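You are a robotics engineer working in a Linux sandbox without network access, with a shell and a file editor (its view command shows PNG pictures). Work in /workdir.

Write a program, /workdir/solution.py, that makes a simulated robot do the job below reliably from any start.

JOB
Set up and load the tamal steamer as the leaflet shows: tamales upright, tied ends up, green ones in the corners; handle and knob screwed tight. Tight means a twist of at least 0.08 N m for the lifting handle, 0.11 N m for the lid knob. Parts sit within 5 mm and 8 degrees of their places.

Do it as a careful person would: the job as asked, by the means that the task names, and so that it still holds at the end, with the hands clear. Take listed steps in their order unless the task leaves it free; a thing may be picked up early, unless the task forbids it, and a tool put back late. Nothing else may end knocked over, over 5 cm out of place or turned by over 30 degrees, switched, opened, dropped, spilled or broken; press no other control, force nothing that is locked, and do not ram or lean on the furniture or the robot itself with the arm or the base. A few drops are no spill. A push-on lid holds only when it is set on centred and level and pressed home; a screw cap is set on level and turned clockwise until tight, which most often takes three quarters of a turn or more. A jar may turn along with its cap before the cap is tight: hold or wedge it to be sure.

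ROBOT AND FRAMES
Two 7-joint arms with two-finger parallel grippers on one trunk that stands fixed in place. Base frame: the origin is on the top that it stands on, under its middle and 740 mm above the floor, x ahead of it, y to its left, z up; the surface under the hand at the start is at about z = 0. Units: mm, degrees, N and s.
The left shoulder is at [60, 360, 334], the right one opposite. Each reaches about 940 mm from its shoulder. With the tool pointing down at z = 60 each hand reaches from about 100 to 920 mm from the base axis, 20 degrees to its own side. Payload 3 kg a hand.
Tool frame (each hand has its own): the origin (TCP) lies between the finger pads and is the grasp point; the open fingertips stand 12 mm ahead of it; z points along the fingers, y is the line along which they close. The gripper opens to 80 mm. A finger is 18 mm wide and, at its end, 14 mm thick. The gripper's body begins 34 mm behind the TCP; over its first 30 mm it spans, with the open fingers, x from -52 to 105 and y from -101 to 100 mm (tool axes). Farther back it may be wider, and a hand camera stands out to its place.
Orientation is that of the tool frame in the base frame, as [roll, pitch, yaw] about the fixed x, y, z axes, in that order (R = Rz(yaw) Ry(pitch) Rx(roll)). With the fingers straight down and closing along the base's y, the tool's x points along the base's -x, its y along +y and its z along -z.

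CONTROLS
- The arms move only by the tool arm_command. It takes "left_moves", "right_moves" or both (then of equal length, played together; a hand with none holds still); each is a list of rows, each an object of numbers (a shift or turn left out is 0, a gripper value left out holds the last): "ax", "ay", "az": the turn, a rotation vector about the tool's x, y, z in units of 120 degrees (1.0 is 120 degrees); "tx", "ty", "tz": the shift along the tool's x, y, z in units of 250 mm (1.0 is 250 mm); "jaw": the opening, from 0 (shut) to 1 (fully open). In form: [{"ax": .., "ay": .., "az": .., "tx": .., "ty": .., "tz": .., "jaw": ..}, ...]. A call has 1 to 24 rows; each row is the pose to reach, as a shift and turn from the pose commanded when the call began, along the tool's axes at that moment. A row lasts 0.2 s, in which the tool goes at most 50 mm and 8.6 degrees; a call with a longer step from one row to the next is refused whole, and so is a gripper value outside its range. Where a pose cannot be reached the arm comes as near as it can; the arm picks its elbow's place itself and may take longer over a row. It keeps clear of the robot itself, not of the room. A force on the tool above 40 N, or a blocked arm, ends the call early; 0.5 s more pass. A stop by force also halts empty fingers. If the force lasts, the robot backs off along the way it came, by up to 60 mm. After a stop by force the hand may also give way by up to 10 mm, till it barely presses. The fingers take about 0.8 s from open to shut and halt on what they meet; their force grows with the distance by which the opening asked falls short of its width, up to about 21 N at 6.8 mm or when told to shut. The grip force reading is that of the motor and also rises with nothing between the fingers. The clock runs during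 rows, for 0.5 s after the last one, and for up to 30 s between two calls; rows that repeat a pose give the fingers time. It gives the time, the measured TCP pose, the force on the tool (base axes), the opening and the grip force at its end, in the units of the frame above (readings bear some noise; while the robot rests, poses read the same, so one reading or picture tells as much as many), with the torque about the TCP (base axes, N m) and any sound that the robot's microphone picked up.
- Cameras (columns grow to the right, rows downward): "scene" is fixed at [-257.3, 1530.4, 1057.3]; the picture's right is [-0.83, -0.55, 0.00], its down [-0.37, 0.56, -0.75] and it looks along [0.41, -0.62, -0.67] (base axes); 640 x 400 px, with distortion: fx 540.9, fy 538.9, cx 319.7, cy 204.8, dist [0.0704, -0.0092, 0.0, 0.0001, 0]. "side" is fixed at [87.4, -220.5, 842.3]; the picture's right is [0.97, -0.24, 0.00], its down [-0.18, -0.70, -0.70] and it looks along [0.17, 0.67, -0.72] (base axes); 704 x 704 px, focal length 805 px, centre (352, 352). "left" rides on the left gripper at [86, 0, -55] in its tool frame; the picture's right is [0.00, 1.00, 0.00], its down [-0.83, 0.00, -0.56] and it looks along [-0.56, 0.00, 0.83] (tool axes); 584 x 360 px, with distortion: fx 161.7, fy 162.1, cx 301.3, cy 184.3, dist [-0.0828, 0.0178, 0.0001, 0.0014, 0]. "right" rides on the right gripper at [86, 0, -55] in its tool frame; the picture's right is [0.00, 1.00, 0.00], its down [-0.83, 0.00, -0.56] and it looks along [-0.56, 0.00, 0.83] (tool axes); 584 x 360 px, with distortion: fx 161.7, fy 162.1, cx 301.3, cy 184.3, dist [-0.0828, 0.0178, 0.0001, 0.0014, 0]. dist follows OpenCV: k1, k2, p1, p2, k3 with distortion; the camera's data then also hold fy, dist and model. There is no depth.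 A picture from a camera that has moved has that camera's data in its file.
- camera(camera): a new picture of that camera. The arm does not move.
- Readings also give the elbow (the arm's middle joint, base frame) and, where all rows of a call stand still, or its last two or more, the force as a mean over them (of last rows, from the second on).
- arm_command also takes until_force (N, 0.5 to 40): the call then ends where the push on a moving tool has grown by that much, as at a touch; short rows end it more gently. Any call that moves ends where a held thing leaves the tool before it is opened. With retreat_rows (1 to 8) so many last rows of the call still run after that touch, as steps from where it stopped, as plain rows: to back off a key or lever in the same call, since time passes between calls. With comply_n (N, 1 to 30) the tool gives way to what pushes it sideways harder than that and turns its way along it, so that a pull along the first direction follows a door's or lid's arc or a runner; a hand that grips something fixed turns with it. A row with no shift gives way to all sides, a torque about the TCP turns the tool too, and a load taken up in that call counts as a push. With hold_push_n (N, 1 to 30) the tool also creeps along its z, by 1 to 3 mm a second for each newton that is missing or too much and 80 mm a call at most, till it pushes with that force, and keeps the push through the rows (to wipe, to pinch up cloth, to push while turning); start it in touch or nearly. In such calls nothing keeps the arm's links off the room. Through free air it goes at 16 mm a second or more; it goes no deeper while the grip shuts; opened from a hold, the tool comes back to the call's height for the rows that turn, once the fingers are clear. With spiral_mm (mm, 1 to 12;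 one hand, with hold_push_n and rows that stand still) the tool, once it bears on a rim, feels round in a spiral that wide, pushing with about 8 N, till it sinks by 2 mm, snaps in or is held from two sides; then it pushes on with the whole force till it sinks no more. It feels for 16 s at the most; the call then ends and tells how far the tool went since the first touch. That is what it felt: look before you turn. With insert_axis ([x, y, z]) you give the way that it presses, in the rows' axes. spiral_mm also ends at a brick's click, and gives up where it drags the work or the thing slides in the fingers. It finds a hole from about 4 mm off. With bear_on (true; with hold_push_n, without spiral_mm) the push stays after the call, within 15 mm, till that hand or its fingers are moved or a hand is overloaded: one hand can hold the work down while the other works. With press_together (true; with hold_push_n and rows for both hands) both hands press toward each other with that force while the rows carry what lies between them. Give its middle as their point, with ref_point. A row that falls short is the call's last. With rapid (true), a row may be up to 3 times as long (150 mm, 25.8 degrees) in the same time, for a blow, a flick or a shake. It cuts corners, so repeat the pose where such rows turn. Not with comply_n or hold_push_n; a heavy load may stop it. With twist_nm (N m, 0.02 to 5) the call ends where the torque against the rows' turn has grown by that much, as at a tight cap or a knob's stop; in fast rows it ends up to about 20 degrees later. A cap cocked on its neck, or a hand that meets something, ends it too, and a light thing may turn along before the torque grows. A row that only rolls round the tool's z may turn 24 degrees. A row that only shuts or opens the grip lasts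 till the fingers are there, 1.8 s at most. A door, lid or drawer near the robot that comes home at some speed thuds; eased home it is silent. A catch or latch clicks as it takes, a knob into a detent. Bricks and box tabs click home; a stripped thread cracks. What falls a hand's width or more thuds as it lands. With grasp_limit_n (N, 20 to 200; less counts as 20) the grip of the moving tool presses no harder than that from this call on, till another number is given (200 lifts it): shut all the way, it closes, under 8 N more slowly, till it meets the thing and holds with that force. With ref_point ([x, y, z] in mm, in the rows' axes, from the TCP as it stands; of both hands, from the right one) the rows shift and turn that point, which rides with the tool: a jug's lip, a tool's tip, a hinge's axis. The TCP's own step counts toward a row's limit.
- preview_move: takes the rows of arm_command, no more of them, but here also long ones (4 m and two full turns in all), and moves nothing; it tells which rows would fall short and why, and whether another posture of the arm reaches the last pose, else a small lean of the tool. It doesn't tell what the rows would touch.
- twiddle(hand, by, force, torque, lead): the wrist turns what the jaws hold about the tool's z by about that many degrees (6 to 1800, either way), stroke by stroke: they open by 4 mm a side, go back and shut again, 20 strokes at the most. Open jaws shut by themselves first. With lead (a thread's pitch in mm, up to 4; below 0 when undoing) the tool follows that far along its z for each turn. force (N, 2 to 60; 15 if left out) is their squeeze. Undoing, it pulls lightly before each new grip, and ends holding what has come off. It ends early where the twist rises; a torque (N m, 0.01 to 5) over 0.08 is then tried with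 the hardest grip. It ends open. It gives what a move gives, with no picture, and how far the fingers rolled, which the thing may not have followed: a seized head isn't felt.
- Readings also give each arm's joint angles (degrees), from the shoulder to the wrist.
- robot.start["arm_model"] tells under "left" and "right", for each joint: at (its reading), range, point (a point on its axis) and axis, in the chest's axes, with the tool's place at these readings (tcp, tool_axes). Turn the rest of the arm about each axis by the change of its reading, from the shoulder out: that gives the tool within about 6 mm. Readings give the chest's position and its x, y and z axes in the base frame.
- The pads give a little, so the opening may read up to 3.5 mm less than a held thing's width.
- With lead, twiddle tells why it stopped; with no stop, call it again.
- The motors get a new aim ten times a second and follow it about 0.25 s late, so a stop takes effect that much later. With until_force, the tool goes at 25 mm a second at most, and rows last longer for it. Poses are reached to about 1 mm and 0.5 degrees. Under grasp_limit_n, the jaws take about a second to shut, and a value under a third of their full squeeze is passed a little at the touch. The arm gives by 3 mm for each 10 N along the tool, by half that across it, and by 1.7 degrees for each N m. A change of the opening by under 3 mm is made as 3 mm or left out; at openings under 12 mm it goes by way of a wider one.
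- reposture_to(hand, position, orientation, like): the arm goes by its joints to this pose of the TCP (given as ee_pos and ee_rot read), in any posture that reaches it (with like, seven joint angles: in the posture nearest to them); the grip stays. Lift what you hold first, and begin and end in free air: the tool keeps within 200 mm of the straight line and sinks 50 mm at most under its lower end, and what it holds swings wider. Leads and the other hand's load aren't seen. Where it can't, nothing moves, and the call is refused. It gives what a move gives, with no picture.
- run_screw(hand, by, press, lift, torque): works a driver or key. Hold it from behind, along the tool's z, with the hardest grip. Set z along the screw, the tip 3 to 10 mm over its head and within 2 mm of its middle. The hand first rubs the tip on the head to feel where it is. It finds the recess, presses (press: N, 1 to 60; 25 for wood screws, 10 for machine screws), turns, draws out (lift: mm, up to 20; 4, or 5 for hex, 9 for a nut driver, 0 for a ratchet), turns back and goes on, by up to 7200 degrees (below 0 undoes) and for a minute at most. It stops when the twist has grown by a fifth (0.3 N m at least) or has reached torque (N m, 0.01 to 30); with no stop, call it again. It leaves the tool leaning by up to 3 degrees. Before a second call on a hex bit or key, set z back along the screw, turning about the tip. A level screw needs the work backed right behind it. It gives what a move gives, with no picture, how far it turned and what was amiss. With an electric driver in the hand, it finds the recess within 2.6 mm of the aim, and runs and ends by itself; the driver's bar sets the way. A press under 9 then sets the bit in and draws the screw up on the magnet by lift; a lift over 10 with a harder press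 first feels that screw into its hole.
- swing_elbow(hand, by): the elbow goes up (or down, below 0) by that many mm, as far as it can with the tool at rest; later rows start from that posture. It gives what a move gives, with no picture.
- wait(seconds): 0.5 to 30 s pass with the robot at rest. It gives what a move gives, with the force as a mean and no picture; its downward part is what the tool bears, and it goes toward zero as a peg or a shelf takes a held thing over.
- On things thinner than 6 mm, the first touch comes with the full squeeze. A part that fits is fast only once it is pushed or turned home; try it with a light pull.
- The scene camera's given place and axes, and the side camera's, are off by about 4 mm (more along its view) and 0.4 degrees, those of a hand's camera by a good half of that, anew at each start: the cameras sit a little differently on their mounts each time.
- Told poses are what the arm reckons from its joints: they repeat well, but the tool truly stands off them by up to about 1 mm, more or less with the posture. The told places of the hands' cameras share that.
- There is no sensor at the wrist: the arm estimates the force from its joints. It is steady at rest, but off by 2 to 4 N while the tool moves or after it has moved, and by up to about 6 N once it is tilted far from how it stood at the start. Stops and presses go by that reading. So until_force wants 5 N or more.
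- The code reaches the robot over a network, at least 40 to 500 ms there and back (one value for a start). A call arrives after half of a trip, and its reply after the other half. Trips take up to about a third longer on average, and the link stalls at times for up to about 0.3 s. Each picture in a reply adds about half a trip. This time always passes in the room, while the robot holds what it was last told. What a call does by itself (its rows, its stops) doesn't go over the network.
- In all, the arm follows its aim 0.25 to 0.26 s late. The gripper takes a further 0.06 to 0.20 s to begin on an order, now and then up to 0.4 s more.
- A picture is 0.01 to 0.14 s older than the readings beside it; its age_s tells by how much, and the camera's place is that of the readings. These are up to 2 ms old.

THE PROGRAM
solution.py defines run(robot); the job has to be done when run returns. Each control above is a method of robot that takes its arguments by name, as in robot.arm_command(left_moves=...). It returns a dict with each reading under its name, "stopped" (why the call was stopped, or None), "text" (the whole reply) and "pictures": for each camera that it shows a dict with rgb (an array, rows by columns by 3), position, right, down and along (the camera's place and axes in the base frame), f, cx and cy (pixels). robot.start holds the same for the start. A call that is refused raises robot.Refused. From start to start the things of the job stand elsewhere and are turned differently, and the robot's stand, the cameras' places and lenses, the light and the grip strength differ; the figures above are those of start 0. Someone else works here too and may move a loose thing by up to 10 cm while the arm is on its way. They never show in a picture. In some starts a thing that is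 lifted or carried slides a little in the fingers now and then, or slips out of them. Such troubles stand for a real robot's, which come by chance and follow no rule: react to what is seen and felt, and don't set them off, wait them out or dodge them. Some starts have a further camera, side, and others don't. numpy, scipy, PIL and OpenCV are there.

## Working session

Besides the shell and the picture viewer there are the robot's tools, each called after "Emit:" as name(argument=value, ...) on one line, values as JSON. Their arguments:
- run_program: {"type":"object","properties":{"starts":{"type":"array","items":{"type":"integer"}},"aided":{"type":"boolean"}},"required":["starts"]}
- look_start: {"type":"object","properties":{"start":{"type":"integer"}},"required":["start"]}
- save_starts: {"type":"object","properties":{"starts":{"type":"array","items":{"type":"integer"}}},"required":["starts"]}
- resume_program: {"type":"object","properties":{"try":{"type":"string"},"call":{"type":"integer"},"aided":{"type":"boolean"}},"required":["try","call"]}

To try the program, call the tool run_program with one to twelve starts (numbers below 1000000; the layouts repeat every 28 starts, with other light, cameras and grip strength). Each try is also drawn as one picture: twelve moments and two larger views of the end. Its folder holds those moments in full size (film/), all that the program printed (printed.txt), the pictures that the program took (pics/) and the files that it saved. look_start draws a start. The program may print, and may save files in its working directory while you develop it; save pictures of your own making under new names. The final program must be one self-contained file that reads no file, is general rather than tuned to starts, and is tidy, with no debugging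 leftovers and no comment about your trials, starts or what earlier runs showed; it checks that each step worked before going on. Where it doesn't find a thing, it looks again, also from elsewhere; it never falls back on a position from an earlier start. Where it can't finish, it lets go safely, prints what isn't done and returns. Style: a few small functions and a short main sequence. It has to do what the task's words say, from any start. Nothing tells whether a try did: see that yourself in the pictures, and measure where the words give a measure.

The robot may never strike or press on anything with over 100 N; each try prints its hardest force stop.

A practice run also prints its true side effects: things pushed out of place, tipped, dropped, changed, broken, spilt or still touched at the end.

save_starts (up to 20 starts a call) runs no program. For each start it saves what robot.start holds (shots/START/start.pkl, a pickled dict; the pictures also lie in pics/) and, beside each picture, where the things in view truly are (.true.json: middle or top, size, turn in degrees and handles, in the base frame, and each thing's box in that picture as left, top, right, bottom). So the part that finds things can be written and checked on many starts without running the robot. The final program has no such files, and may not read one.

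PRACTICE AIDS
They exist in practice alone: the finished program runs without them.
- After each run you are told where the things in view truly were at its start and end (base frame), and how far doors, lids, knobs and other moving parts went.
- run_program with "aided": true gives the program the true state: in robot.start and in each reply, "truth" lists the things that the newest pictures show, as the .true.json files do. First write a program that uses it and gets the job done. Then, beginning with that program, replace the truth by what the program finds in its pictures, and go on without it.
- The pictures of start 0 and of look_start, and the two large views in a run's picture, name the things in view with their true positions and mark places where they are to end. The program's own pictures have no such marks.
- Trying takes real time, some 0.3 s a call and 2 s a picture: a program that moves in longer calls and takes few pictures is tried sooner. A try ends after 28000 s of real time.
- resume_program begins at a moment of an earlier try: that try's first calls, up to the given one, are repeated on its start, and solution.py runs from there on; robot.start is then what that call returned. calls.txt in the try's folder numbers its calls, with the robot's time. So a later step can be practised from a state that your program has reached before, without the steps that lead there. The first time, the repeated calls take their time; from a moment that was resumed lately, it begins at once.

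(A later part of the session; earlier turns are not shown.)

View /workdir/v/a.png

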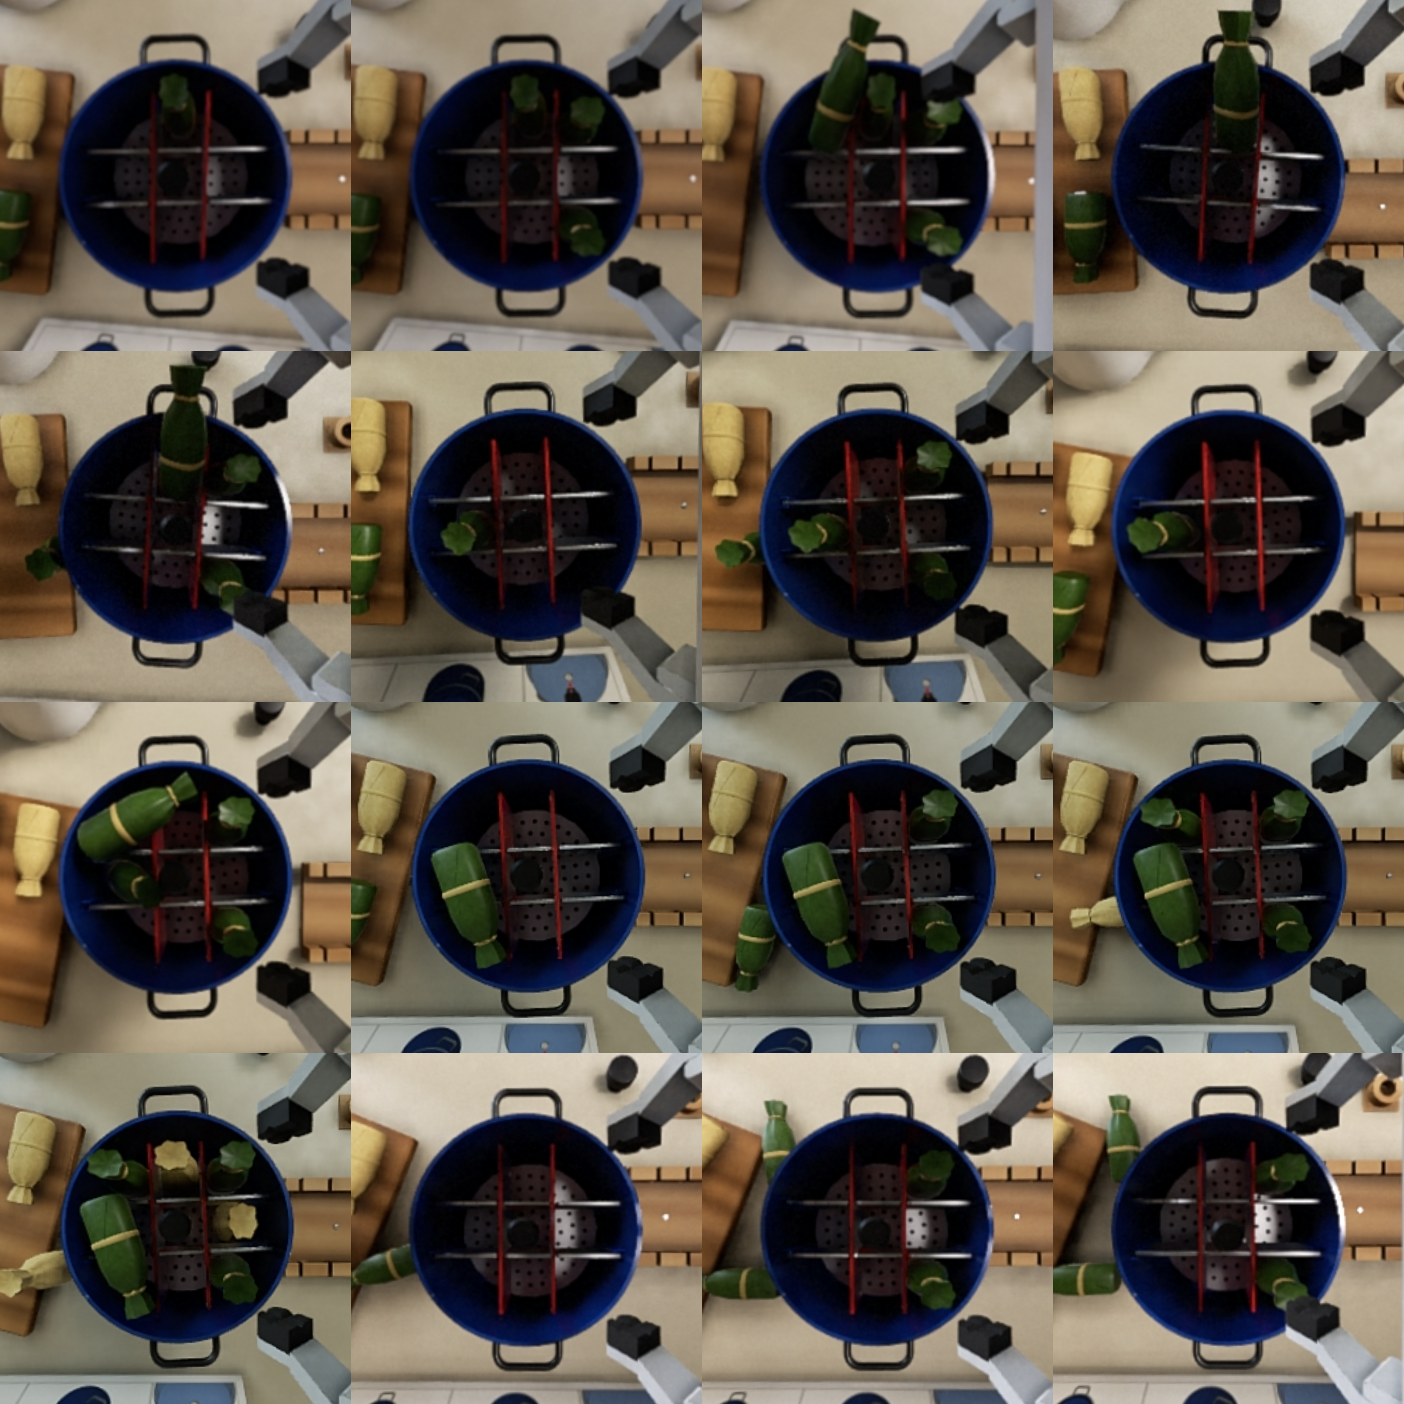

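```bash
cd /workdir && wc -l src/*.py && ls exp && cat exp/base.py && cat exp/e27.py && cat build.py
```

```text
  216 src/arm.py
   67 src/dev.py
  774 src/job.py
  550 src/see.py
 1607 total
base.py
e1.py
e10.py
e11.py
e12.py
e13.py
e14.py
e15.py
e16.py
e17.py
e18.py
e19.py
e2.py
e20.py
e21.py
e22.py
e23.py
e24.py
e25.py
e26.py
e27.py
e3.py
e4.py
e5.py
e6.py
e7.py
e8.py
e9.py
def new_site(robot):
    site = SimpleNamespace(helper=Arm(robot, "right"), pot=None, leaflet=None, socket=None, stand=None, spot=None, lid=None, board=None, dividers=None, tried=[], aimed=[], home=set())
    park(site.helper); return site
def drop_once(rng, rise=0.4, hi=0.9):
    plain, f, early = Arm.send, rng.uniform(0, hi), rng.uniform() < rise
    def send(self, rows, **o):
        if self.taken_at and len(rows) > 2 and (early or self.goal[2] > 200):
            Arm.send = plain
            k = len(rows) - 2 if early else int(f * len(rows))
            rows[k]["jaw"] = min(1, (self.read("gripper_width") + 12) / 80)
            plain(self, rows[:k + 2], **o); self.adopt(); self.taken_at = None; self.let_go = self.goal
            raise Trouble("let go on purpose")
        return plain(self, rows, **o)
    Arm.send = send
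def seed(robot):
    return np.random.default_rng(int(abs(robot.start["pictures"]["scene"]["position"][0]) * 100))
def drop_over_pot(rng):
    plain = Arm.send
    def send(self, rows, **o):
        if self.taken_at and len(rows) > 2 and self.goal[2] > 220 and self.lean > 20:
            Arm.send = plain
            k = int(rng.uniform(0.25, 0.95) * len(rows))
            rows[k]["jaw"] = min(1, (self.read("gripper_width") + 10) / 80)
            plain(self, rows[:k + 2], **o); self.adopt(); self.taken_at = None; self.let_go = self.goal
            raise Trouble("let go on purpose")
        return plain(self, rows, **o)
    Arm.send = send
    return plain
def _run(robot):
    arm = Arm(robot, "left"); site = new_site(robot); rng = seed(robot)
    for k, d in enumerate(STEPS[:17]):
        plain = drop_over_pot(rng) if k in (9, 11, 12, 13, 15, 16) else Arm.send
        ok = attempt(arm, site, *d)
        Arm.send = plain
        if not ok: print("FAILED", k); break
import sys,re
parts=[open(f'/workdir/src/{n}.py').read().strip('\n') for n in ('arm','see','job')]
text='\n\n\n'.join(parts)+'\n'
if sys.argv[1:2]==['final']:
    text=''.join(l for l in text.splitlines(True) if not l.strip().startswith('note('))
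else:
    text+=open('/workdir/src/dev.py').read()+'\n'+'\n'.join(sys.argv[1:])+'\n'
open('/workdir/solution.py','w').write(text)
compile(text,'solution.py','exec');print(len(text.splitlines()),'lines')
```

```bash
cd /workdir && cat src/arm.py
```

```text
"""Sets up and loads the tamal steamer with the left arm and the camera on its hand."""
from collections import namedtuple
from contextlib import suppress
from functools import partial
from itertools import product
from types import SimpleNamespace

import cv2
import numpy as np
from scipy.optimize import least_squares
from scipy.spatial.transform import Rotation

UP = np.array([0.0, 0.0, 1.0])
SHOULDER = np.array([60.0, 360.0, 334.0])
CAMERA = np.array([86.0, 0.0, -55.0])
OVERHEAD = 34.0
WALL = 760.0


class Trouble(Exception):
    pass


# Geometry. A pose is (x, y, z, yaw), with pitch and roll if need be; models are lists of convex solids, given by their corners.

def turn(axis, degrees):
    return Rotation.from_euler(axis, degrees, degrees=True).as_matrix()


def heading(yaw):
    return np.array([np.cos(np.radians(yaw)), np.sin(np.radians(yaw)), 0.0])


def bearing(point):
    return np.degrees(np.arctan2(point[1] - SHOULDER[1], point[0] - SHOULDER[0]))


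def wrap(angle, middle=0.0, period=360):
    return (angle - middle + period / 2) % period - period / 2 + middle


def at(point, z):
    return np.array([point[0], point[1], z], float)


def apart(one, other):
    return np.hypot(one[0] - other[0], one[1] - other[1])


def tool_axes(yaw, lean, bank=0.0):
    """Fingers down and closing across yaw; lean tips the wrist toward yaw, away from the camera, and bank tips it sideways."""
    return turn("ZYX", np.stack([yaw, lean, bank], -1)) * [-1, 1, -1]


def overhead(camera, yaw):
    """The tool's pose with which the hand camera looks straight down from that point."""
    return np.asarray(camera, float) - tool_axes(yaw, OVERHEAD) @ CAMERA, yaw, OVERHEAD


def placed(points, pose):
    return points @ turn("ZYX", [*pose[3:], 0, 0, 0][:3]).T + pose[:3]


def tilt(pose):
    return np.degrees(np.arccos(turn("ZYX", pose[3:])[2, 2]))


def circle(radius, z, count=48, depth=None):
    angle = np.arange(count) * 2 * np.pi / count
    return np.c_[radius * np.cos(angle), (depth or radius) * np.sin(angle), np.full(count, z)]


def lathe(*sections, count=48, flatten=1.0):
    return np.vstack([circle(flatten * radius, z, count, radius) for radius, z in sections])


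def tube(one, other, radius):
    ball = lathe(*[(radius * np.cos(a), radius * np.sin(a)) for a in (-1.2, -0.6, 0, 0.6, 1.2)], count=12)
    return np.vstack([ball + one, ball + other])


def box(x, y, z, spacing=1000):
    ticks = [np.linspace(low, high, 2 + int((high - low) / spacing)) for low, high in (x, y, z)]
    return np.stack(np.meshgrid(*ticks), -1).reshape(-1, 3)


# Motion

class Arm:
    def __init__(self, robot, side):
        self.robot, self.side, self.reply = robot, side, robot.start
        self.yaw, self.mount, self.table = 0.0, np.zeros(6), np.full(3, 180.0)
        self.strength, self.taken_at, self.let_go, self.view = None, None, None, None
        self.adopt()

    def read(self, name):
        return self.reply[f"{self.side}_{name}"]

    def measured(self):
        return np.array(self.read("ee_pos"), float), turn("xyz", self.read("ee_rot"))

    def adopt(self, yaw_near=None):
        """Takes the measured pose as the commanded one."""
        self.pos, self.rot = self.measured()
        self.goal = self.pos
        yaw, self.lean, self.bank = Rotation.from_matrix(self.rot * [-1, 1, -1]).as_euler("ZYX", degrees=True)
        self.yaw = wrap(yaw, self.yaw if yaw_near is None else yaw_near)

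    def row(self, pos, rot):
        shift = self.rot.T @ (pos - self.pos) / 250
        twist = Rotation.from_matrix(self.rot.T @ rot).as_rotvec(degrees=True) / 120
        return dict(zip(("tx", "ty", "tz", "ax", "ay", "az"), map(float, [*shift, *twist])))

    def send(self, rows, **options):
        self.reply = self.robot.arm_command(**{f"{self.side}_moves": rows}, **options)
        stopped = self.reply["stopped"]
        if stopped:
            self.adopt()
            if "left the tool" in stopped:
                self.taken_at, self.let_go = None, self.goal
                raise Trouble("it slipped out of the fingers")
        return stopped

    def arrive(self, waypoint):
        """Checks that the waypoint was reached and corrects a share of the error with the next move."""
        self.goal, (self.yaw, self.lean, self.bank) = waypoint[:3], waypoint[3:]
        pos, rot = self.measured()
        aimed = tool_axes(*waypoint[3:])
        gap = Rotation.from_matrix(aimed.T @ rot).as_rotvec(degrees=True)
        if np.linalg.norm(pos - self.goal) > 6 or np.linalg.norm(gap) > 3:
            self.adopt()
            raise Trouble("the arm fell short of a pose")
        self.pos = self.goal + 0.3 * (pos - self.goal)
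        self.rot = aimed @ Rotation.from_rotvec(0.3 * gap, degrees=True).as_matrix()

    def move(self, pos=None, yaw=None, lean=None, bank=None, jaw=None, step=40, **options):
        """A straight move. With until_force it tells whether it ended at a touch."""
        here = (self.goal, self.yaw, self.lean, self.bank)
        way = np.hstack([0 * old if new is None else new - old for old, new in zip(here, (pos, yaw, lean, bank))])
        count = max(1, int(np.ceil(max(np.linalg.norm(way[:3]) / step, np.hypot(abs(way[3]) + abs(way[5]), way[4]) / 7.5))))
        path = [np.hstack(here) + way * (k + 1) / count for k in range(count)]
        if max((p[:3] + HAND @ tool_axes(*p[3:]).T)[:, 0].max() for p in path) > WALL:
            raise Trouble("the wrist would come too near the wall")
        for first in range(0, count, 24):
            part = path[first:first + 24]
            rows = [self.row(p[:3], tool_axes(*p[3:])) for p in part]
            if jaw is not None:
                rows[0]["jaw"] = jaw / 80
            if self.send(rows, **options):
                if "until_force" in options:
                    return True
                raise Trouble("the hand met something on its way")
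            self.arrive(part[-1])
        return False

    def rise(self, height):
        if self.goal[2] < height - 2:
            self.move(at(self.goal, height))

    def lower(self, pos, step=5, force=10):
        """A move that ends at a touch; a touch counts when it is felt twice."""
        for _ in range(2):
            if not self.move(pos, step=step, until_force=force):
                return

    def travel(self, pos, yaw=0.0, lean=0.0, bank=0.0, jaw=None, above=210):
        """Up, across and down; a short way is taken directly, a long one keeps away from the table's far side."""
        if apart(pos, self.goal) > 30 or abs(yaw - self.yaw) > 30:
            self.rise(above)
            over, far = at(pos, max(above, pos[2])), abs(pos[1] - self.goal[1]) > 250
            if far and self.goal[0] > 530:
                self.move(np.r_[450, self.goal[1:]])
            if far and pos[0] > 530:
                self.move(np.r_[450, over[1:]], yaw, lean, bank)
            self.move(over, yaw, lean, bank, jaw)
        if np.linalg.norm(np.r_[pos - self.goal, yaw - self.yaw, lean - self.lean, bank - self.bank]) > 0.05:
            self.move(pos, yaw, lean, bank, jaw)

    def straighten_elbow(self):
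        if abs(self.read("joint angles")[2]) > 35:
            with suppress(Trouble):
                self.rise(270)
            neutral = [-bearing(self.goal), 0, 0, 150, 0, 60, self.yaw - bearing(self.goal)]
            with suppress(self.robot.Refused):
                self.reply = self.robot.reposture_to(hand=self.side, position=self.read("ee_pos"), orientation=self.read("ee_rot"),
                                                     like=[float(angle) for angle in neutral])
            self.adopt()

    def jaws(self, opening, limit=200):
        self.send([{"jaw": opening / 80}], grasp_limit_n=limit)
        return self.read("gripper_width")

    def reach_round(self, pos, slack=2.5):
        """Goes down with the open fingers on either side of a thing."""
        self.lower(pos)
        if np.linalg.norm(self.goal - pos) > slack:
            raise Trouble("the fingers met something")

    def hold(self):
        self.taken_at = (self.goal, self.yaw, self.lean)

    def release(self, margin=10):
        self.taken_at, self.let_go = None, self.goal if self.taken_at else self.let_go
        self.jaws(min(80, self.read("gripper_width") + margin))

    def look(self):
        picture = self.robot.camera(camera=self.side)["pictures"][self.side]
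        self.view = View(picture, self.measured(), self.read("gripper_width"), self.mount, self.table)
        return self.view

    def look_down(self, camera, yaw=0.0, above=210):
        self.straighten_elbow()
        self.travel(*overhead(camera, yaw), jaw=80, above=above)
        return self.look()
```

```bash
cd /workdir && sed -n 1,300p src/see.py
```

```text
# Pictures

def ramp(value, zero, one):
    return np.clip((value - zero) / (one - zero), 0, 1)


def sample(image, pixels):
    pixels = np.asarray(pixels, np.float32).reshape(len(pixels), -1, 2)
    return cv2.remap(image, pixels, None, cv2.INTER_LINEAR, borderMode=cv2.BORDER_CONSTANT)


class View:
    """One picture of the hand camera, with colours relative to the table's."""

    def __init__(self, picture, tool, opening, mount, table):
        self.picture, self.tool = picture, tool
        self.matrix = np.array([[picture["f"], 0, picture["cx"]], [0, picture["fy"], picture["cy"]], [0, 0, 1.0]])
        self.remount(mount)
        self.r, self.g, self.b = cv2.split(np.float32(np.asarray(picture["rgb"]) / table))
        self.free = np.zeros_like(self.r)
        self.free[2:int(picture["cy"] + 0.72 * picture["fy"]), 2:-2] = 1
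        for side in (1, -1):
            for part in FINGER:
                corners = self.project(tool[0] + ((part + [0, opening / 2, 0]) * [1, side, 1]) @ tool[1].T)
                cv2.fillConvexPoly(self.free, cv2.convexHull(np.int32(corners.round())), 0)

    def remount(self, mount):
        told = np.array([self.picture[axis] for axis in ("right", "down", "along")], float)
        self.place = self.picture["position"] + mount[:3] @ told
        self.axes = Rotation.from_rotvec(mount[3:], degrees=True).as_matrix() @ told

    def flat(self, points):
        seen = (points - self.place) @ self.axes.T
        return np.clip(seen[..., :2] / np.maximum(seen[..., 2:], 1e-3), -4, 4)

    def project(self, points):
        x, y = np.moveaxis(self.flat(points), -1, 0)
        k1, k2, p1, p2, k3 = self.picture["dist"]
        rr = x * x + y * y
        gain = 1 + rr * (k1 + rr * (k2 + rr * k3))
        bent = [x * gain + 2 * p1 * x * y + p2 * (rr + 2 * x * x), y * gain + p1 * (rr + 2 * y * y) + 2 * p2 * x * y]
        return np.stack(bent, -1) * self.matrix.diagonal()[:2] + self.matrix[:2, 2]

    def plan(self, feature, centre, half, pitch=1.0):
        """The feature as seen from straight above on the level of centre, and the place of each cell."""
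        ticks = np.arange(-int(half / pitch), int(half / pitch) + 1) * pitch
        points = np.stack(np.meshgrid(ticks, ticks, [0.0], indexing="ij"), -1)[:, :, 0] + centre[:3]
        return sample(feature, self.project(points)), points

    def values(self, feature, points):
        return sample(feature, self.project(points))


def table_colour(view):
    colours = np.asarray(view.picture["rgb"])[view.free > 0]
    low, high = np.percentile(colours.sum(1), (55, 85))
    return np.median(colours[(colours.sum(1) >= low) & (colours.sum(1) <= high)], 0)


def ratio(low, high):
    return (low + 0.02) / (high + 0.02)


def blue(view):
    return ramp(ratio(view.r, view.b), 0.8, 0.55) * ramp(ratio(view.g, view.b), 1.0, 0.85)


def red(view):
    return ramp(ratio(view.g, view.r), 0.6, 0.45)


def green(view):
    leaf = ramp(ratio(view.r, view.g), 1.0, 0.88) * ramp(ratio(view.b, view.g), 0.9, 0.75)
    return cv2.morphologyEx(leaf, cv2.MORPH_CLOSE, np.ones((7, 7), np.uint8))


def yellowish(view):
    return ratio(view.g, view.r) - ratio(view.b, view.g)


def corn(view):
    hue, yellow = ratio(view.g, view.r), cv2.blur(yellowish(view), (3, 3))
    return ramp(yellow - np.percentile(yellow[view.free > 0], 60), 0.06, 0.11) * ramp(hue, 0.68, 0.75) * ramp(hue, 1.2, 1.1)


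def wood(view):
    return ramp(ratio(view.b, view.r), 0.8, 0.65) * ramp(ratio(view.g, view.r), 0.92, 0.84) * (1 - red(view))


def brightness(view):
    return np.maximum(view.r, view.b) / np.percentile(view.g[view.free > 0], 75)


def black(view):
    return ramp(brightness(view), 0.6, 0.4)


def glossy_black(view):
    around = cv2.morphologyEx(cv2.blur(view.g, (3, 3)), cv2.MORPH_CLOSE, np.ones((55, 55)))
    sheen = np.maximum(ramp(view.g / around, 0.85, 0.72), ramp(brightness(view), 0.95, 0.8) * ramp(ratio(view.b, view.r), 1.02, 1.1))
    return np.maximum(black(view), sheen * ramp(ratio(view.b, view.r), 0.8, 0.9)) * (1 - blue(view))


def soot(view):
    return ramp(view.g / np.percentile(view.g[view.free > 0], 75), 0.6, 0.22) * ramp(abs(view.r - view.b) / (view.g + 0.25), 0.32, 0.2)


def dark(view):
    return ramp(brightness(view), 0.8, 0.65)


def thin_dark(image, size):
    around = cv2.morphologyEx(image, cv2.MORPH_CLOSE, cv2.getStructuringElement(cv2.MORPH_ELLIPSE, (size, size)))
    return (around - image) / (around + 0.05)


def silvery(view):
    tint = cv2.blur(ratio(view.b, view.r), (3, 3))
    steel = np.maximum(ramp(tint, 1.02, 1.07), ramp(view.g, 0.85, 0.6)).clip(0.6) * ramp(tint, 0.75, 0.9) * ramp(tint, 3.0, 2.2)
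    holes = cv2.morphologyEx(np.float32(thin_dark(view.g, 5) > 0.12), cv2.MORPH_CLOSE, np.ones((13, 13)))
    return steel * (1 - cv2.morphologyEx(holes, cv2.MORPH_OPEN, np.ones((13, 13))))


def dim(view):
    return -view.r


def unblue(view):
    return view.r - 0.3 * view.b


def leafy(view):
    return 2.5 * (2 * view.g - view.r - view.b)


def outline(view, solids, pose):
    """Model points on the visible silhouette of convex solids, with their outward directions in the picture."""
    flats = [np.float32(view.flat(placed(solid, pose))) for solid in solids]
    orders = [cv2.convexHull(flat, returnPoints=False)[:, 0] for flat in flats]
    points, normals = [], []
    for k, solid in enumerate(solids):
        loop = solid[np.r_[orders[k], orders[k][0]]]
        length = np.r_[0, np.cumsum(np.linalg.norm(np.diff(view.project(placed(loop, pose)), axis=0), axis=1))]
        marks = np.arange(0, length[-1], max(1.5, length[-1] / 300))
        here, ahead = (np.stack([np.interp(marks + d, length, c) for c in loop.T], 1) for d in (0, 0.3))
        pixels = view.project(placed(here, pose))
        along = view.project(placed(ahead, pose)) - pixels
        keep = sample(view.free, pixels)[:, 0] > 0.99
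        for other in set(range(len(solids))) - {k}:
            hull = flats[other][orders[other]]
            keep &= [cv2.pointPolygonTest(hull, tuple(p), True) < -0.004 for p in view.flat(placed(here, pose))]
        points.append(here[keep])
        normals.append((along[:, ::-1] * [1, -1] / (np.linalg.norm(along, axis=1, keepdims=True) + 1e-9))[keep])
    return np.vstack(points), np.vstack(normals)


def steepest_drop(feature, pixels, normals, reach):
    offsets = np.arange(-reach, reach + 0.1, 0.25)
    rays = pixels[:, None] + offsets[:, None] * normals[:, None]
    drop = sample(feature, rays - 0.75 * normals[:, None]) - sample(feature, rays + 0.75 * normals[:, None])
    best = np.argmax(drop * np.exp(-0.5 * (offsets / reach) ** 2), 1)
    weight = np.maximum(drop, 0) ** 3 * (abs(offsets - offsets[best, None]) <= 1.25) + 1e-12
    return (weight * offsets).sum(1) / weight.sum(1), drop[np.arange(len(drop)), best]


def fit(views, edge, solids, pose, free=(0, 1), reaches=(7, 4, 2.5)):
    """Lays a model's silhouette on the places where the edge feature drops. Gives the pose and the share that agrees."""
    pose, free, features = np.array(pose, float), list(free), [edge(view) for view in views]
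    for reach in reaches:
        outlines = [outline(view, solids, pose) for view in views]
        if min(len(points) for points, _ in outlines) < 20:
            return pose, 0.0

        def pixels():
            return [view.project(placed(points, pose)) for view, (points, _) in zip(views, outlines)]

        def misses(values):
            pose[free] = values[1:]
            return ((np.vstack(pixels()) - before) * np.vstack(normals)).sum(1) + values[0] - offset

        before, normals, guess = np.vstack(pixels()), [normal for _, normal in outlines], np.r_[0, pose[free]]
        offset, drop = np.hstack([steepest_drop(*ray, reach) for ray in zip(features, pixels(), normals)])
        sure = ramp(drop, 0.02, max(0.05, np.median(drop)))
        best = least_squares(lambda v: np.r_[sure * misses(v), 2 * v[0], 0.02 * (v - guess)], guess, loss="cauchy", f_scale=reach / 6)
        agreed = np.mean((abs(misses(best.x)) < 1.2) & (drop > 0.03))
    return pose, agreed


def template(solid_list, yaw, pitch):
    """Weights that reward a band inside a model's outline, seen from above, and punish one outside it."""
    half = int(max(np.linalg.norm(solid[:, :2], axis=1).max() for solid in solid_list) / pitch) + 8
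    shape = np.zeros((2 * half + 1, 2 * half + 1), np.uint8)
    for solid in solid_list:
        corners = placed(solid, [0, 0, 0, yaw])[:, 1::-1] / pitch + half
        cv2.fillConvexPoly(shape, cv2.convexHull(np.int32(corners.round())), 1)
    inside, outside = (cv2.distanceTransform(side, cv2.DIST_L2, 3) for side in (shape, 1 - shape))
    inside, outside = (inside > 1) & (inside < 9), (outside > 1) & (outside < 6)
    return inside / inside.sum() - outside / outside.sum()


def candidates(view, thing, near, half, pitch=2.0):
    """Poses at which the thing's colour fills its outline, the best first."""
    mask, points = view.plan(thing.colour(view) * view.free, at(near, near[2] + thing.level), half + 110, pitch)
    scores = np.array([cv2.filter2D(mask, -1, template(thing.rough, yaw, pitch), borderType=cv2.BORDER_CONSTANT) for yaw in thing.yaws])
    best = scores.max(0) * (np.abs(points[..., :2] - near[:2]).max(2) <= half)
    for _ in range(8):
        cell = np.unravel_index(np.argmax(best), best.shape)
        if best[cell] < 0.4:
            return
        yield np.r_[at(points[cell], near[2]), thing.yaws[np.argmax(scores[(slice(None), *cell)])]]
        best[np.linalg.norm(points - points[cell], axis=2) < 42] = 0


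def crispest(view, thing, pose):
    """The place near the pose where the outline lies on sharp edges all round, which a shadow's doesn't."""
    points, normals = outline(view, thing.solids, pose)
    if len(points) < 20:
        return pose
    shifts = box((-27, 27), (-27, 27), (0, 0), 1.5)
    pixels, feature = view.project(placed(points, pose) + shifts[:, None]), thing.edge(view)
    drop = sample(feature, pixels - 1.5 * normals) - sample(feature, pixels + 1.5 * normals)
    return pose + np.r_[shifts[np.argmax(np.percentile(drop, 30, axis=1))], 0]


def find_all(view, thing, near, half):
    """Poses at which the thing's outline fits the picture and each of its solids shows its colour."""
    free = (0, 1, 3) if len(thing.yaws) > 1 else (0, 1)
    colour, found = thing.colour(view), []
    for guess in candidates(view, thing, near, half):
        pose, agreed = fit([view], thing.edge, thing.solids, crispest(view, thing, guess) if thing is KNOB else guess, free)
        filled = min(view.values(colour, placed((solid + solid.mean(0)) / 2, pose)).mean() for solid in thing.solids)
        if agreed > thing.agreement and filled > 0.55 and all(apart(pose, other) > 30 for other in found):
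            found.append(pose)
    return found


def crispness(view, feature, solids, pose):
    """How much the feature drops across the outline; a patch of shade has no sharp one."""
    points, normals = outline(view, solids, pose)
    inner, outer = (sample(feature, view.project(placed(points, pose)) + way * normals) for way in (-2, 2))
    return np.median(inner - outer)


def find_tamales(view, near, half, colour):
    """The middles of the tamales of that colour, with x toward the tuft."""
    lying = find_all(view, tamal(colour, False), at(near, 24), half + 40)
    upright = [pose for pose in find_all(view, tamal(colour, True), at(near, 0), half)
               if all(apart(pose, other) > 65 for other in lying) and crispness(view, yellowish(view), UPRIGHT, pose) > 0.065]
    return [np.r_[pose, 0, 0] for pose in lying] + [np.r_[at(pose, 49), -90, -90, 0] for pose in upright]


def stands(pose):
    return pose[4] < -60


def refine_tamal(views, pose):
    """Two views give a tamal's height and the tilt of a lying one."""
    edge, free = (yellowish, (0, 1, 2)) if stands(pose) else (leafy, (0, 1, 2, 3, 4))
    return fit(views, edge, LYING, pose, free, (7, 5, 3, 2.5))[0]


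def plumb_lean(view, colour):
    """The tool's lean at which a tamal that may have sagged in the fingers hangs plumb, from where its base shows."""
    angles, (pos, rot) = np.arange(-10, 80), view.tool
    rims = np.array([box((10, 10), (-8, 8), (89, 89), 4) @ (rot @ turn("y", angle)).T for angle in angles])
    covered = np.cumsum(view.values(colour(view), pos + rims).mean(1) - 0.4)
    if covered.max() < 4 or np.argmax(covered) == len(angles) - 1:
        raise Trouble("the tamal does not hang in the fingers as it should")
    return -float(angles[np.argmax(covered)])


def find_board(view, near):
    """The pose of the largest wooden patch, if it has the board's size."""
    mask, points = view.plan(wood(view) * view.free, at(near, BOARD), 330, 2.0)
    labels = cv2.connectedComponents(cv2.morphologyEx(np.uint8(mask > 0.5), cv2.MORPH_OPEN, np.ones((3, 3))))[1]
    patch = points[labels == np.argmax(np.bincount(labels.ravel(), labels.ravel() > 0))]
    middle, sides, angle = cv2.minAreaRect(np.float32(patch[:, :2]))
    return np.r_[middle, 0, wrap(angle, 0, 90)] if 250 < min(sides) and max(sides) < 320 else None


def find_pot(view, near, half):
    """The pot's middle from its rim, and its yaw from its two grips."""
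    bars = np.array([[side * x, y, 81.4] for side in (1, -1) for x, y in [(120, -14), (120, 0), (120, 14), (111, 27), (111, -27)]])
    lines = thin_dark(view.r, 11) * view.free
    for pose in [near] * (len(near) == 4) + list(candidates(view, POT, at(near, 0), half)):
        pose = fit([view], dim, POT.rough, pose)[0]
        match = [view.values(lines, placed(bars, np.r_[pose[:3], yaw])).mean() for yaw in range(-90, 90)]
        pose, agreed = fit([view], dim, POT.solids, np.r_[pose[:3], np.argmax(match) - 90], (0, 1, 3), (4, 2.5, 2.5))
        if max(match) > 0.25 and agreed > 0.5:
            return pose
    return None


def find_lid(view, near, half):
    """The lid by its outline and its bare boss; from close by, the boss gives the middle."""
    for pose in find_all(view, LID, near, half):
        if view.values(blue(view), placed(circle(4, 58), pose)).mean() < 0.6 < view.values(blue(view), placed(circle(25, 53), pose)).mean():
            centre, agreed = fit([view], unblue, BOSS, pose, reaches=(6, 3, 2))
            return centre if agreed > 0.6 else pose
    return None
```

```bash
cd /workdir && sed -n 300,550p src/see.py
```

```text
    return None


def find_leaflet(view, near, half):
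    """The near corner of the leaflet's foot, from the blue disc that is printed there."""
    places = at(near, 33) + box((-half, half), (-half, half), (0, 0), 4)
    inside, outside = (view.values(blue(view), places[:, None] + circle(radius, 0, 16) @ turn("y", -59).T).mean(1) for radius in (20, 33))
    return places[np.argmax(inside - outside)] - [20, 85, 33] if max(inside - outside) > 0.7 else None


def stands_free(view, pose, radius, z):
    return view.values(black(view) + 1 - view.free, placed(circle(radius, z), pose)).mean() < 0.4


def find_handle(view, near, half):
    """The handle in its wooden socket, or right where it is expected."""
    for pose in find_all(view, HANDLE, at(near, 0), half):
        in_socket = view.values(wood(view), placed(circle(15, 8), pose)).mean() > 0.25 and apart(pose, SHOULDER) > 300
        if stands_free(view, pose, 26, 68) and (in_socket or half < 150 and apart(pose, near) < 15):
            return pose
    return None


def find_knob(view, near, half):
    for pose in find_all(view, KNOB, near, half):
        on_lid = view.values(blue(view), placed(circle(24, 20), pose)).mean() > 0.2
        if crispness(view, -np.log(view.r + 0.02), KNOB_SOLIDS, pose) > 0.55 and stands_free(view, pose, 34, 20) and not on_lid:
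            return pose
    return None


def find_stand(view, near, half):
    """The middle of the two red dividers in their stand."""
    for pose in candidates(view, RED_PAIR, at(near, 0), half):
        pose, agreed = fit([view], RED_PAIR.edge, RED_PAIR.solids, pose, (0, 1, 3), (10, 7, 4, 2.5))
        if agreed > 0.4:
            return pose
    return None


def find_top_edge(view, near, silver):
    """A standing divider seen from right above: a bright line with two slots, or a red line with two ends."""
    feature = view.g if silver else view.r - view.g
    stations, across = np.arange(-40, 41, 2.0) * (1 if silver else 1.6), np.arange(-12, 12.1, 0.25)
    grid = np.stack(np.meshgrid(stations, across, [0.0], indexing="ij"), -1)[:, :, 0]
    strip = view.values(feature, placed(grid, near))
    ridge = cv2.blur(strip, (9, 1)) - np.maximum(*(np.roll(cv2.blur(strip, (9, 1)), shift, 1) for shift in (14, -14)))
    offsets = across[16:-16][np.argmax(ridge[:, 16:-16], 1)]
    line = least_squares(lambda v: v[0] + v[1] * stations - offsets, [np.median(offsets), 0], loss="cauchy", f_scale=0.4)
    if np.mean(abs(line.fun) < 1) < 0.7:
        return None
    pose = np.r_[placed(np.array([0, line.x[0], 0]), near), near[3] + np.degrees(line.x[1])]
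    ticks, shifts = np.arange(-100, 100.1, 0.25), np.arange(-14, 14.01, 0.1)
    profile = cv2.GaussianBlur(view.values(feature, placed(np.outer(ticks, [1, 0, 0]), pose)), (1, 9), 0)[:, 0]
    level = np.log(np.maximum(profile, 0) + 0.1)
    marks = [(19, 0.5), (23.5, -1), (28, 0.5)] if silver else [(75, 1), (77, -1)]
    score = sum(weight * np.interp(shifts + side * x, ticks, level) for x, weight in marks for side in (1, -1))
    if score.max() < 0.25:
        return None
    weight = np.maximum(score - 0.7 * score.max(), 0) * (abs(shifts - shifts[np.argmax(score)]) < 2.5)
    return np.r_[pose[:3] + heading(pose[3]) * np.average(shifts, weights=weight), pose[3]]


def guess_rack(view, near, half):
    """The pose and apparent scale at which the rack's rings of holes cover most dark spots."""
    grey, points = view.plan(view.g, near, half + 75)
    spots = view.plan(view.free, near, half + 75)[0] * thin_dark(grey, 9)
    options = []
    for scale in np.arange(0.92, 1.07, 0.02):
        radius = np.hypot(*np.mgrid[-75:76, -75:76]) / scale
        kernel = np.cos((radius - 21.2) * 2 * np.pi / 13.7) * (radius > 14.4) * (radius < 69.2)
        score = cv2.filter2D(spots, -1, kernel, borderType=cv2.BORDER_CONSTANT)
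        options.append((score.max(), scale, np.argmax(score)))
    _, scale, cell = max(options)
    poses = [np.r_[points.reshape(-1, 3)[cell], yaw] for yaw in range(180)]
    return max(poses, key=lambda p: sample(spots, (placed(scale * HOLES, p) - points[0, 0])[:, 1::-1]).sum()), scale


def find_rack(view, near, half):
    """The rack's pose, with the numbers and the pixels of the holes that were seen."""
    pose, scale = guess_rack(view, near, half)
    values = np.r_[pose[[0, 1, 3]], scale]
    patch = box((-4, 4), (-4, 4), (0, 0), 0.5)
    patch = patch[np.linalg.norm(patch, axis=1) < 4.2]

    def holes(v):
        return placed(v[3] * HOLES, [v[0], v[1], near[2], v[2]])

    for _ in range(3):
        cells = holes(values)[:, None] + patch
        grey = view.values(view.g, cells)
        weight = np.maximum(np.percentile(grey, 45, axis=1, keepdims=True) - grey, 1e-6)
        found = (cells * weight[..., None]).sum(1) / weight.sum(1)[:, None]
        good = (grey.min(1) < 0.94 * np.percentile(grey, 75, axis=1)) & (view.values(view.free, cells).min(1) > 0.99)
        if good.sum() < 30:
            return None
        values = least_squares(lambda v: (holes(v) - found)[good].ravel(), values, loss="cauchy", f_scale=0.4).x
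    good &= np.linalg.norm(holes(values) - found, axis=1) < 1.2
    pose[[0, 1, 3]] = values[:3]
    return (pose, good, view.project(found[good])) if good.sum() >= (50 if half > 150 else 30) else None


def rack_pose(view, near, half):
    sighting = find_rack(view, near, half)
    return sighting and sighting[0]


def solve_mount(views, sightings):
    """The camera's error on its mount that makes all sightings of the rack agree."""
    pose = sightings[-1][0]

    def misses(values):
        holes = placed(HOLES, [values[6], values[7], pose[2], values[8]])
        errors = [0.3 * values[:3], 3 * values[3:6]]
        for view, (own, good, pixels) in zip(views, sightings):
            view.remount(values[:6])
            twin = holes if np.cos(np.radians(own[3] - pose[3])) > 0 else 2 * holes.mean(0) - holes
            errors.append((view.project(twin[good]) - pixels).ravel())
        return np.concatenate(errors)

    best = least_squares(misses, np.r_[np.zeros(6), pose[[0, 1, 3]]], loss="soft_l1", f_scale=0.3)
    return best.x[:6], np.median(abs(misses(best.x)))


def behind_pot(view, points, pot):
    share = (98 - points[..., 2:]) / (view.place[2] - points[..., 2:])
    inside = [np.linalg.norm((p - pot[:3])[..., :2], axis=-1) < 93 for p in (points, points + share * (view.place - points))]
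    return (share[..., 0] > 0) & (inside[0] != inside[1])


def facing(view, poses):
    """Axes for a turned part: z is its own, x lies across the line of sight, and y shows in the picture the same way as z."""
    axis, sight = turn("ZYX", poses[:, 3:])[..., 2], poses[:, :3] - view.place
    across = np.cross(axis, sight)
    across /= np.linalg.norm(across, axis=1, keepdims=True)
    return np.stack([across, np.cross(axis, across) * np.sign((axis * sight).sum(1, keepdims=True)), axis], 1)


def match(views, layers, stray, poses, margin, pot):
    """How well each pose puts the thing's edges where its colour ends, and its marks on narrow streaks."""
    probes, own = np.vstack([stray.marks, stray.edges]), turn("ZYX", poses[:, 3:]).transpose(0, 2, 1)
    total, count, edge = 0, 1, np.arange(len(probes)) >= len(stray.marks)
    for view, layer in zip(views, layers):
        axes = facing(view, poses) if stray.turned else own
        points, out = probes[:, :3] @ axes + poses[:, None, :3], probes[:, 3:] @ axes
        deep, inner, outer = (view.values(layer, points + way * out) for way in (
            np.where(edge, -7 - margin, -5)[:, None], np.where(edge, -margin, 0)[:, None], np.where(edge, margin, 5)[:, None]))
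        step, inside, across = (np.linalg.norm((one - other)[..., :3], axis=2) for one, other in [(inner, outer), (inner, deep), (deep, outer)])
        plain = 0.2 * (1 - outer[..., 3]) + 0.8 * np.tanh(4 * step) * (1 - 0.7 * np.tanh(3 * inside))
        border = inner[..., 3] * (deep[..., 3] * (1 - 0.5 * outer[..., 3]) * np.tanh(step / 1.5) if stray.turned else plain)
        streak = np.tanh(4 * (np.minimum(step, inside) - across).clip(0))
        seen = view.values(view.free, points) * ~behind_pot(view, points, pot)
        total, count = total + seen * np.where(edge, border, streak), count + seen
    streaks = (total / count)[:, ~edge].sum(1) / 2 * (margin < 4 or stray.turned)
    sunk = np.minimum(poses[:, 2] + (own[..., 2] @ stray.body[::3].T).min(1), 0)
    return (total / count)[:, edge].mean(1) * (1 + streaks) * (1 + 0.06 * stray.turned * own[:, 2, 2]) + 0.05 * sunk


def find_stray(views, stray, near, pot, possible):
    """The pose of a thing that may lie anyhow, and its match: many unlike guesses are improved by ever smaller random steps."""
    layers = [np.dstack([np.log(np.dstack([view.r, view.g, view.b]) + 0.1), stray.colour(view)]) for view in views]
    random = np.random.default_rng()
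    poses = np.r_[at(near, 50), 0, 0, 0] + random.uniform(-1, 1, (32000, 6)) * [130, 130, 50, 90, 40, 90]
    for margin, keep in zip(np.geomspace(10, 2.3 if stray.turned else 1.3, 32), np.geomspace(1200, 8, 32).astype(int)):
        scores = match(views, layers, stray, poses, margin, pot) * possible(poses)
        poses = poses[np.argsort(-scores)]
        cells = np.c_[poses[:, :5] // 20, poses[:, 5] % 180 // 45]
        best = poses[np.sort(np.unique(cells, axis=0, return_index=True)[1])[:keep]]
        sizes = np.linspace(0, margin, 1000 // keep + 3)[:, None, None] * [1, 1, 1, 1, 1, 2.5]
        poses = np.vstack([*(best + sizes * random.normal(size=(len(sizes), *best.shape))), best + [0, 0, 0, 0, 0, 180]])
    return best[0], scores.max()


# The parts, in millimetres

BOARD, RACK_TOP, RACK_SEAT, LID_SEAT = 14.0, 20.2, 24.4, 90.0
LID_TRIM = np.array([-0.4, -0.3, 0.0])
Thing = namedtuple("Thing", "solids rough level colour edge yaws agreement", defaults=[[0], 0.6])

FINGER = [box((-10, 10), (-1, 16), (-10, 13)), np.vstack([box((-11, 11), (0, 20), (-8, -4)), box((-14, 14), (10, 44), (-34, -30))])]
HOLES = np.vstack([circle(21.2 + 13.7 * ring, 0, 10 + 6 * ring) for ring in range(4)])
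POT_BODY = [lathe((90, 2), (94.2, 96.4), (91.8, 98.8), count=96)]
POT_GRIPS = [tube([side * x0, y0, 81.4], [side * x1, y1, 81.4], 3.3) for side in (1, -1)
             for x0, y0, x1, y1 in [(95, 27.5, 112, 27.5), (95, -27.5, 112, -27.5), (120, -19.5, 120, 19.5)]]
LID_SOLIDS = [lathe((86, 0), (96, 8.4), (96, 11.4)), lathe((85.3, 12), (85.3, 42.8), (10, 54))]
BOSS = [lathe((8.7, 56.2), (8.7, 58.2)), lathe((2.2, 55), (2.2, 68))]
HANDLE_HEAD = [lathe((11.7, 55.5), (11.7, 72.4), (8.7, 76))]
KNOB_SOLIDS = [lathe((10.7, 0), (10.7, 14)), lathe((16.5, 15.4), (16.5, 26), (15, 27.5))]
RED_PLATES = [box((-76, 76), (y - 1.5, y + 1.5), (25, 60)) for y in (-17, 17)]
UPRIGHT = [lathe((15.8, 0), (18.1, 5), (18.6, 42), (17.8, 57), (15.8, 67), (8.4, 79), count=24, flatten=0.85),
           lathe((8.4, 79), (13, 97.5), count=24, flatten=0.82)]
LYING = [solid[:, ::-1] + [-49, 0, 0] for solid in UPRIGHT]

HAND = np.vstack([box((-32, 32), (-101, 101), (-100, -34), 8.5), box((-52, -32), (-20, 20), (-90, -38), 8.5),
                  box((69, 116), (-21, 21), (-86, -43), 8.5), lathe(*[(50, z) for z in range(-290, -99, 19)])])
FINGER_CORE = np.vstack([box((-9, 9), (0, 14), (-26, 9), 8), box((-11, 11), (14, 28), (-34, -26), 8)])
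ROOM = [circle(102, 450) + at(SHOULDER, 0), box((WALL - 15, 1200), (-400, 1200), (0, 900))]
POT_ROOM = [tube(one, other, 2.5) for one, other in zip(circle(93, 101), np.roll(circle(93, 101), 1, 0))]
POT_ROOM += [circle(92, RACK_SEAT), circle(12, 120), box((95, 124), (-31, 31), (0, 90)), box((-124, -95), (-31, 31), (0, 90))]
LEAFLET = [box((0.6 * z + 6, 300), (-4, 600), (z, z + 5)) for z in range(0, 450, 5)]
STAND = [box((-56, 56), (-102, 34), (0, 6)), box((-56, -40), (-102, 34), (0, 22)), box((40, 56), (-102, 34), (0, 22))]
BOARD_ROOM = [box((-131, 131), (-141, 141), (0, BOARD + 4))]
SOCKET = [box((-17, 17), (-17, 17), (0, 24))]
TAMAL_ROOM = [tube([x, 0, 0], [x, 0, 0], radius) for x, radius in [(-32, 18), (-5, 18), (16, 15), (38, 12)]]

POT = Thing(POT_BODY + POT_GRIPS, POT_BODY, 97, blue, dim)
LID = Thing(LID_SOLIDS, LID_SOLIDS[1:], 43, blue, dim)
HANDLE = Thing(HANDLE_HEAD, HANDLE_HEAD, 68, dark, dim)
KNOB = Thing(KNOB_SOLIDS, KNOB_SOLIDS, 22, glossy_black, dim, agreement=0.8)
FITTED_KNOB = Thing(KNOB_SOLIDS, KNOB_SOLIDS, 22, lambda view: 1 - blue(view), lambda view: -blue(view))
RED_PAIR = Thing(RED_PLATES, [np.vstack(RED_PLATES)], 55, red, lambda view: view.r - 1.5 * view.g, range(-90, 90, 6))


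# For a thing that may lie anyhow: edges and marks are points with the way across them; grips are a point, the axis to close
# along (on a turned part, across), the width and the slack in degrees; within `topple` degrees of upright it can be let go.
Stray = namedtuple("Stray", "colour body edges marks grips enough topple turned", defaults=[0, False])


def divider(silver):
    half = 84.5 if silver else 76
    stations = np.linspace(-half + 10, half - 10, 9)
    edges = [[x, 27 * side, 0, 0, side, 0] for x in stations for side in (1, -1)]
    edges += [[half * side, y, 0, side, 0, 0] for y in (-18, -6, 6, 18) for side in (1, -1)]
    slots = [[x, y, 0, 1, 0, 0] for x in (-23.5, 23.5) for y in (6, 13, 20)]
    grips = [([x, 0, 0], 1, 54, 16) for x in stations] + [([x, y, 0], 2, 3, 40) for x in stations[::2] for y in (-17, 17)]
    return Stray(silvery if silver else red, box((-half, half), (-27, 27), (0, 0), 6), edges, slots, grips, 0.4)


def rim(radius, z, end, angles):
    """Edges of a turned part's upper (1) or lower (-1) end, at these angles to either side of its middle."""
    ways = [(side * np.sin(angle), end * np.cos(angle)) for angle in np.radians(angles) for side in (1, -1)]
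    return [[radius * x, radius * y, z, x, y, y] for x, y in ways]


STRAY_HANDLE = Stray(soot, lathe((8, -64), (8, -56), (5.5, -45), (5.5, -25), (11.7, -10), (11.7, 0), (11.7, 10), count=12),
                     rim(11.2, 8.5, 1, (18, 54)) + rim(11.7, 4, 1, [90]) + rim(11.7, -10, -1, [50]) + rim(11.7, -6, -1, [90]),
                     [[0, 0, z, 2.2, 0, 0] for z in (-58, -44, -30, -19)], [([0, 0, 0], 2, 23.3, 4), ([0, 0, -30], 2, 11, 30)], 0.88, 6, True)
STRAY_KNOB = Stray(soot, lathe((10.7, -21), (10.7, -12), (16.5, -6), (16.5, 6), count=12),
                   rim(16.2, 5.5, 1, (15, 45, 80)) + rim(16.5, -5.6, -1, (55, 85)) + rim(10.7, -21, -1, (20, 60)) + rim(10.7, -15, -1, [90]),
                   np.zeros((0, 6)), [([0, 0, 0], 2, 32.5, 10), ([0, 0, -15], 2, 21.4, 15)], 0.4, 22, True)
STRAY_LID = Stray(blue, lathe((86, 0), (96, 10), (85, 26), (85, 43), (60, 46), (35, 50), (9, 54), count=36),
                  rim(85.3, 43, 1, (10, 30, 50, 70)) + rim(96, 9, -1, (10, 30, 50, 70)),
                  [[0, 0, 57, *3 * heading(angle)] for angle in range(0, 180, 30)], [([0, 0, 71.5], 2, 5.2, 5)], 0.7, 6, True)


def tamal(colour, upright):
    if upright:
        return Thing(UPRIGHT, UPRIGHT, 60, colour, yellowish, [20, 70], 0.4)
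    return Thing(LYING, LYING, 3, colour, leafy, range(-180, 180, 10))
```

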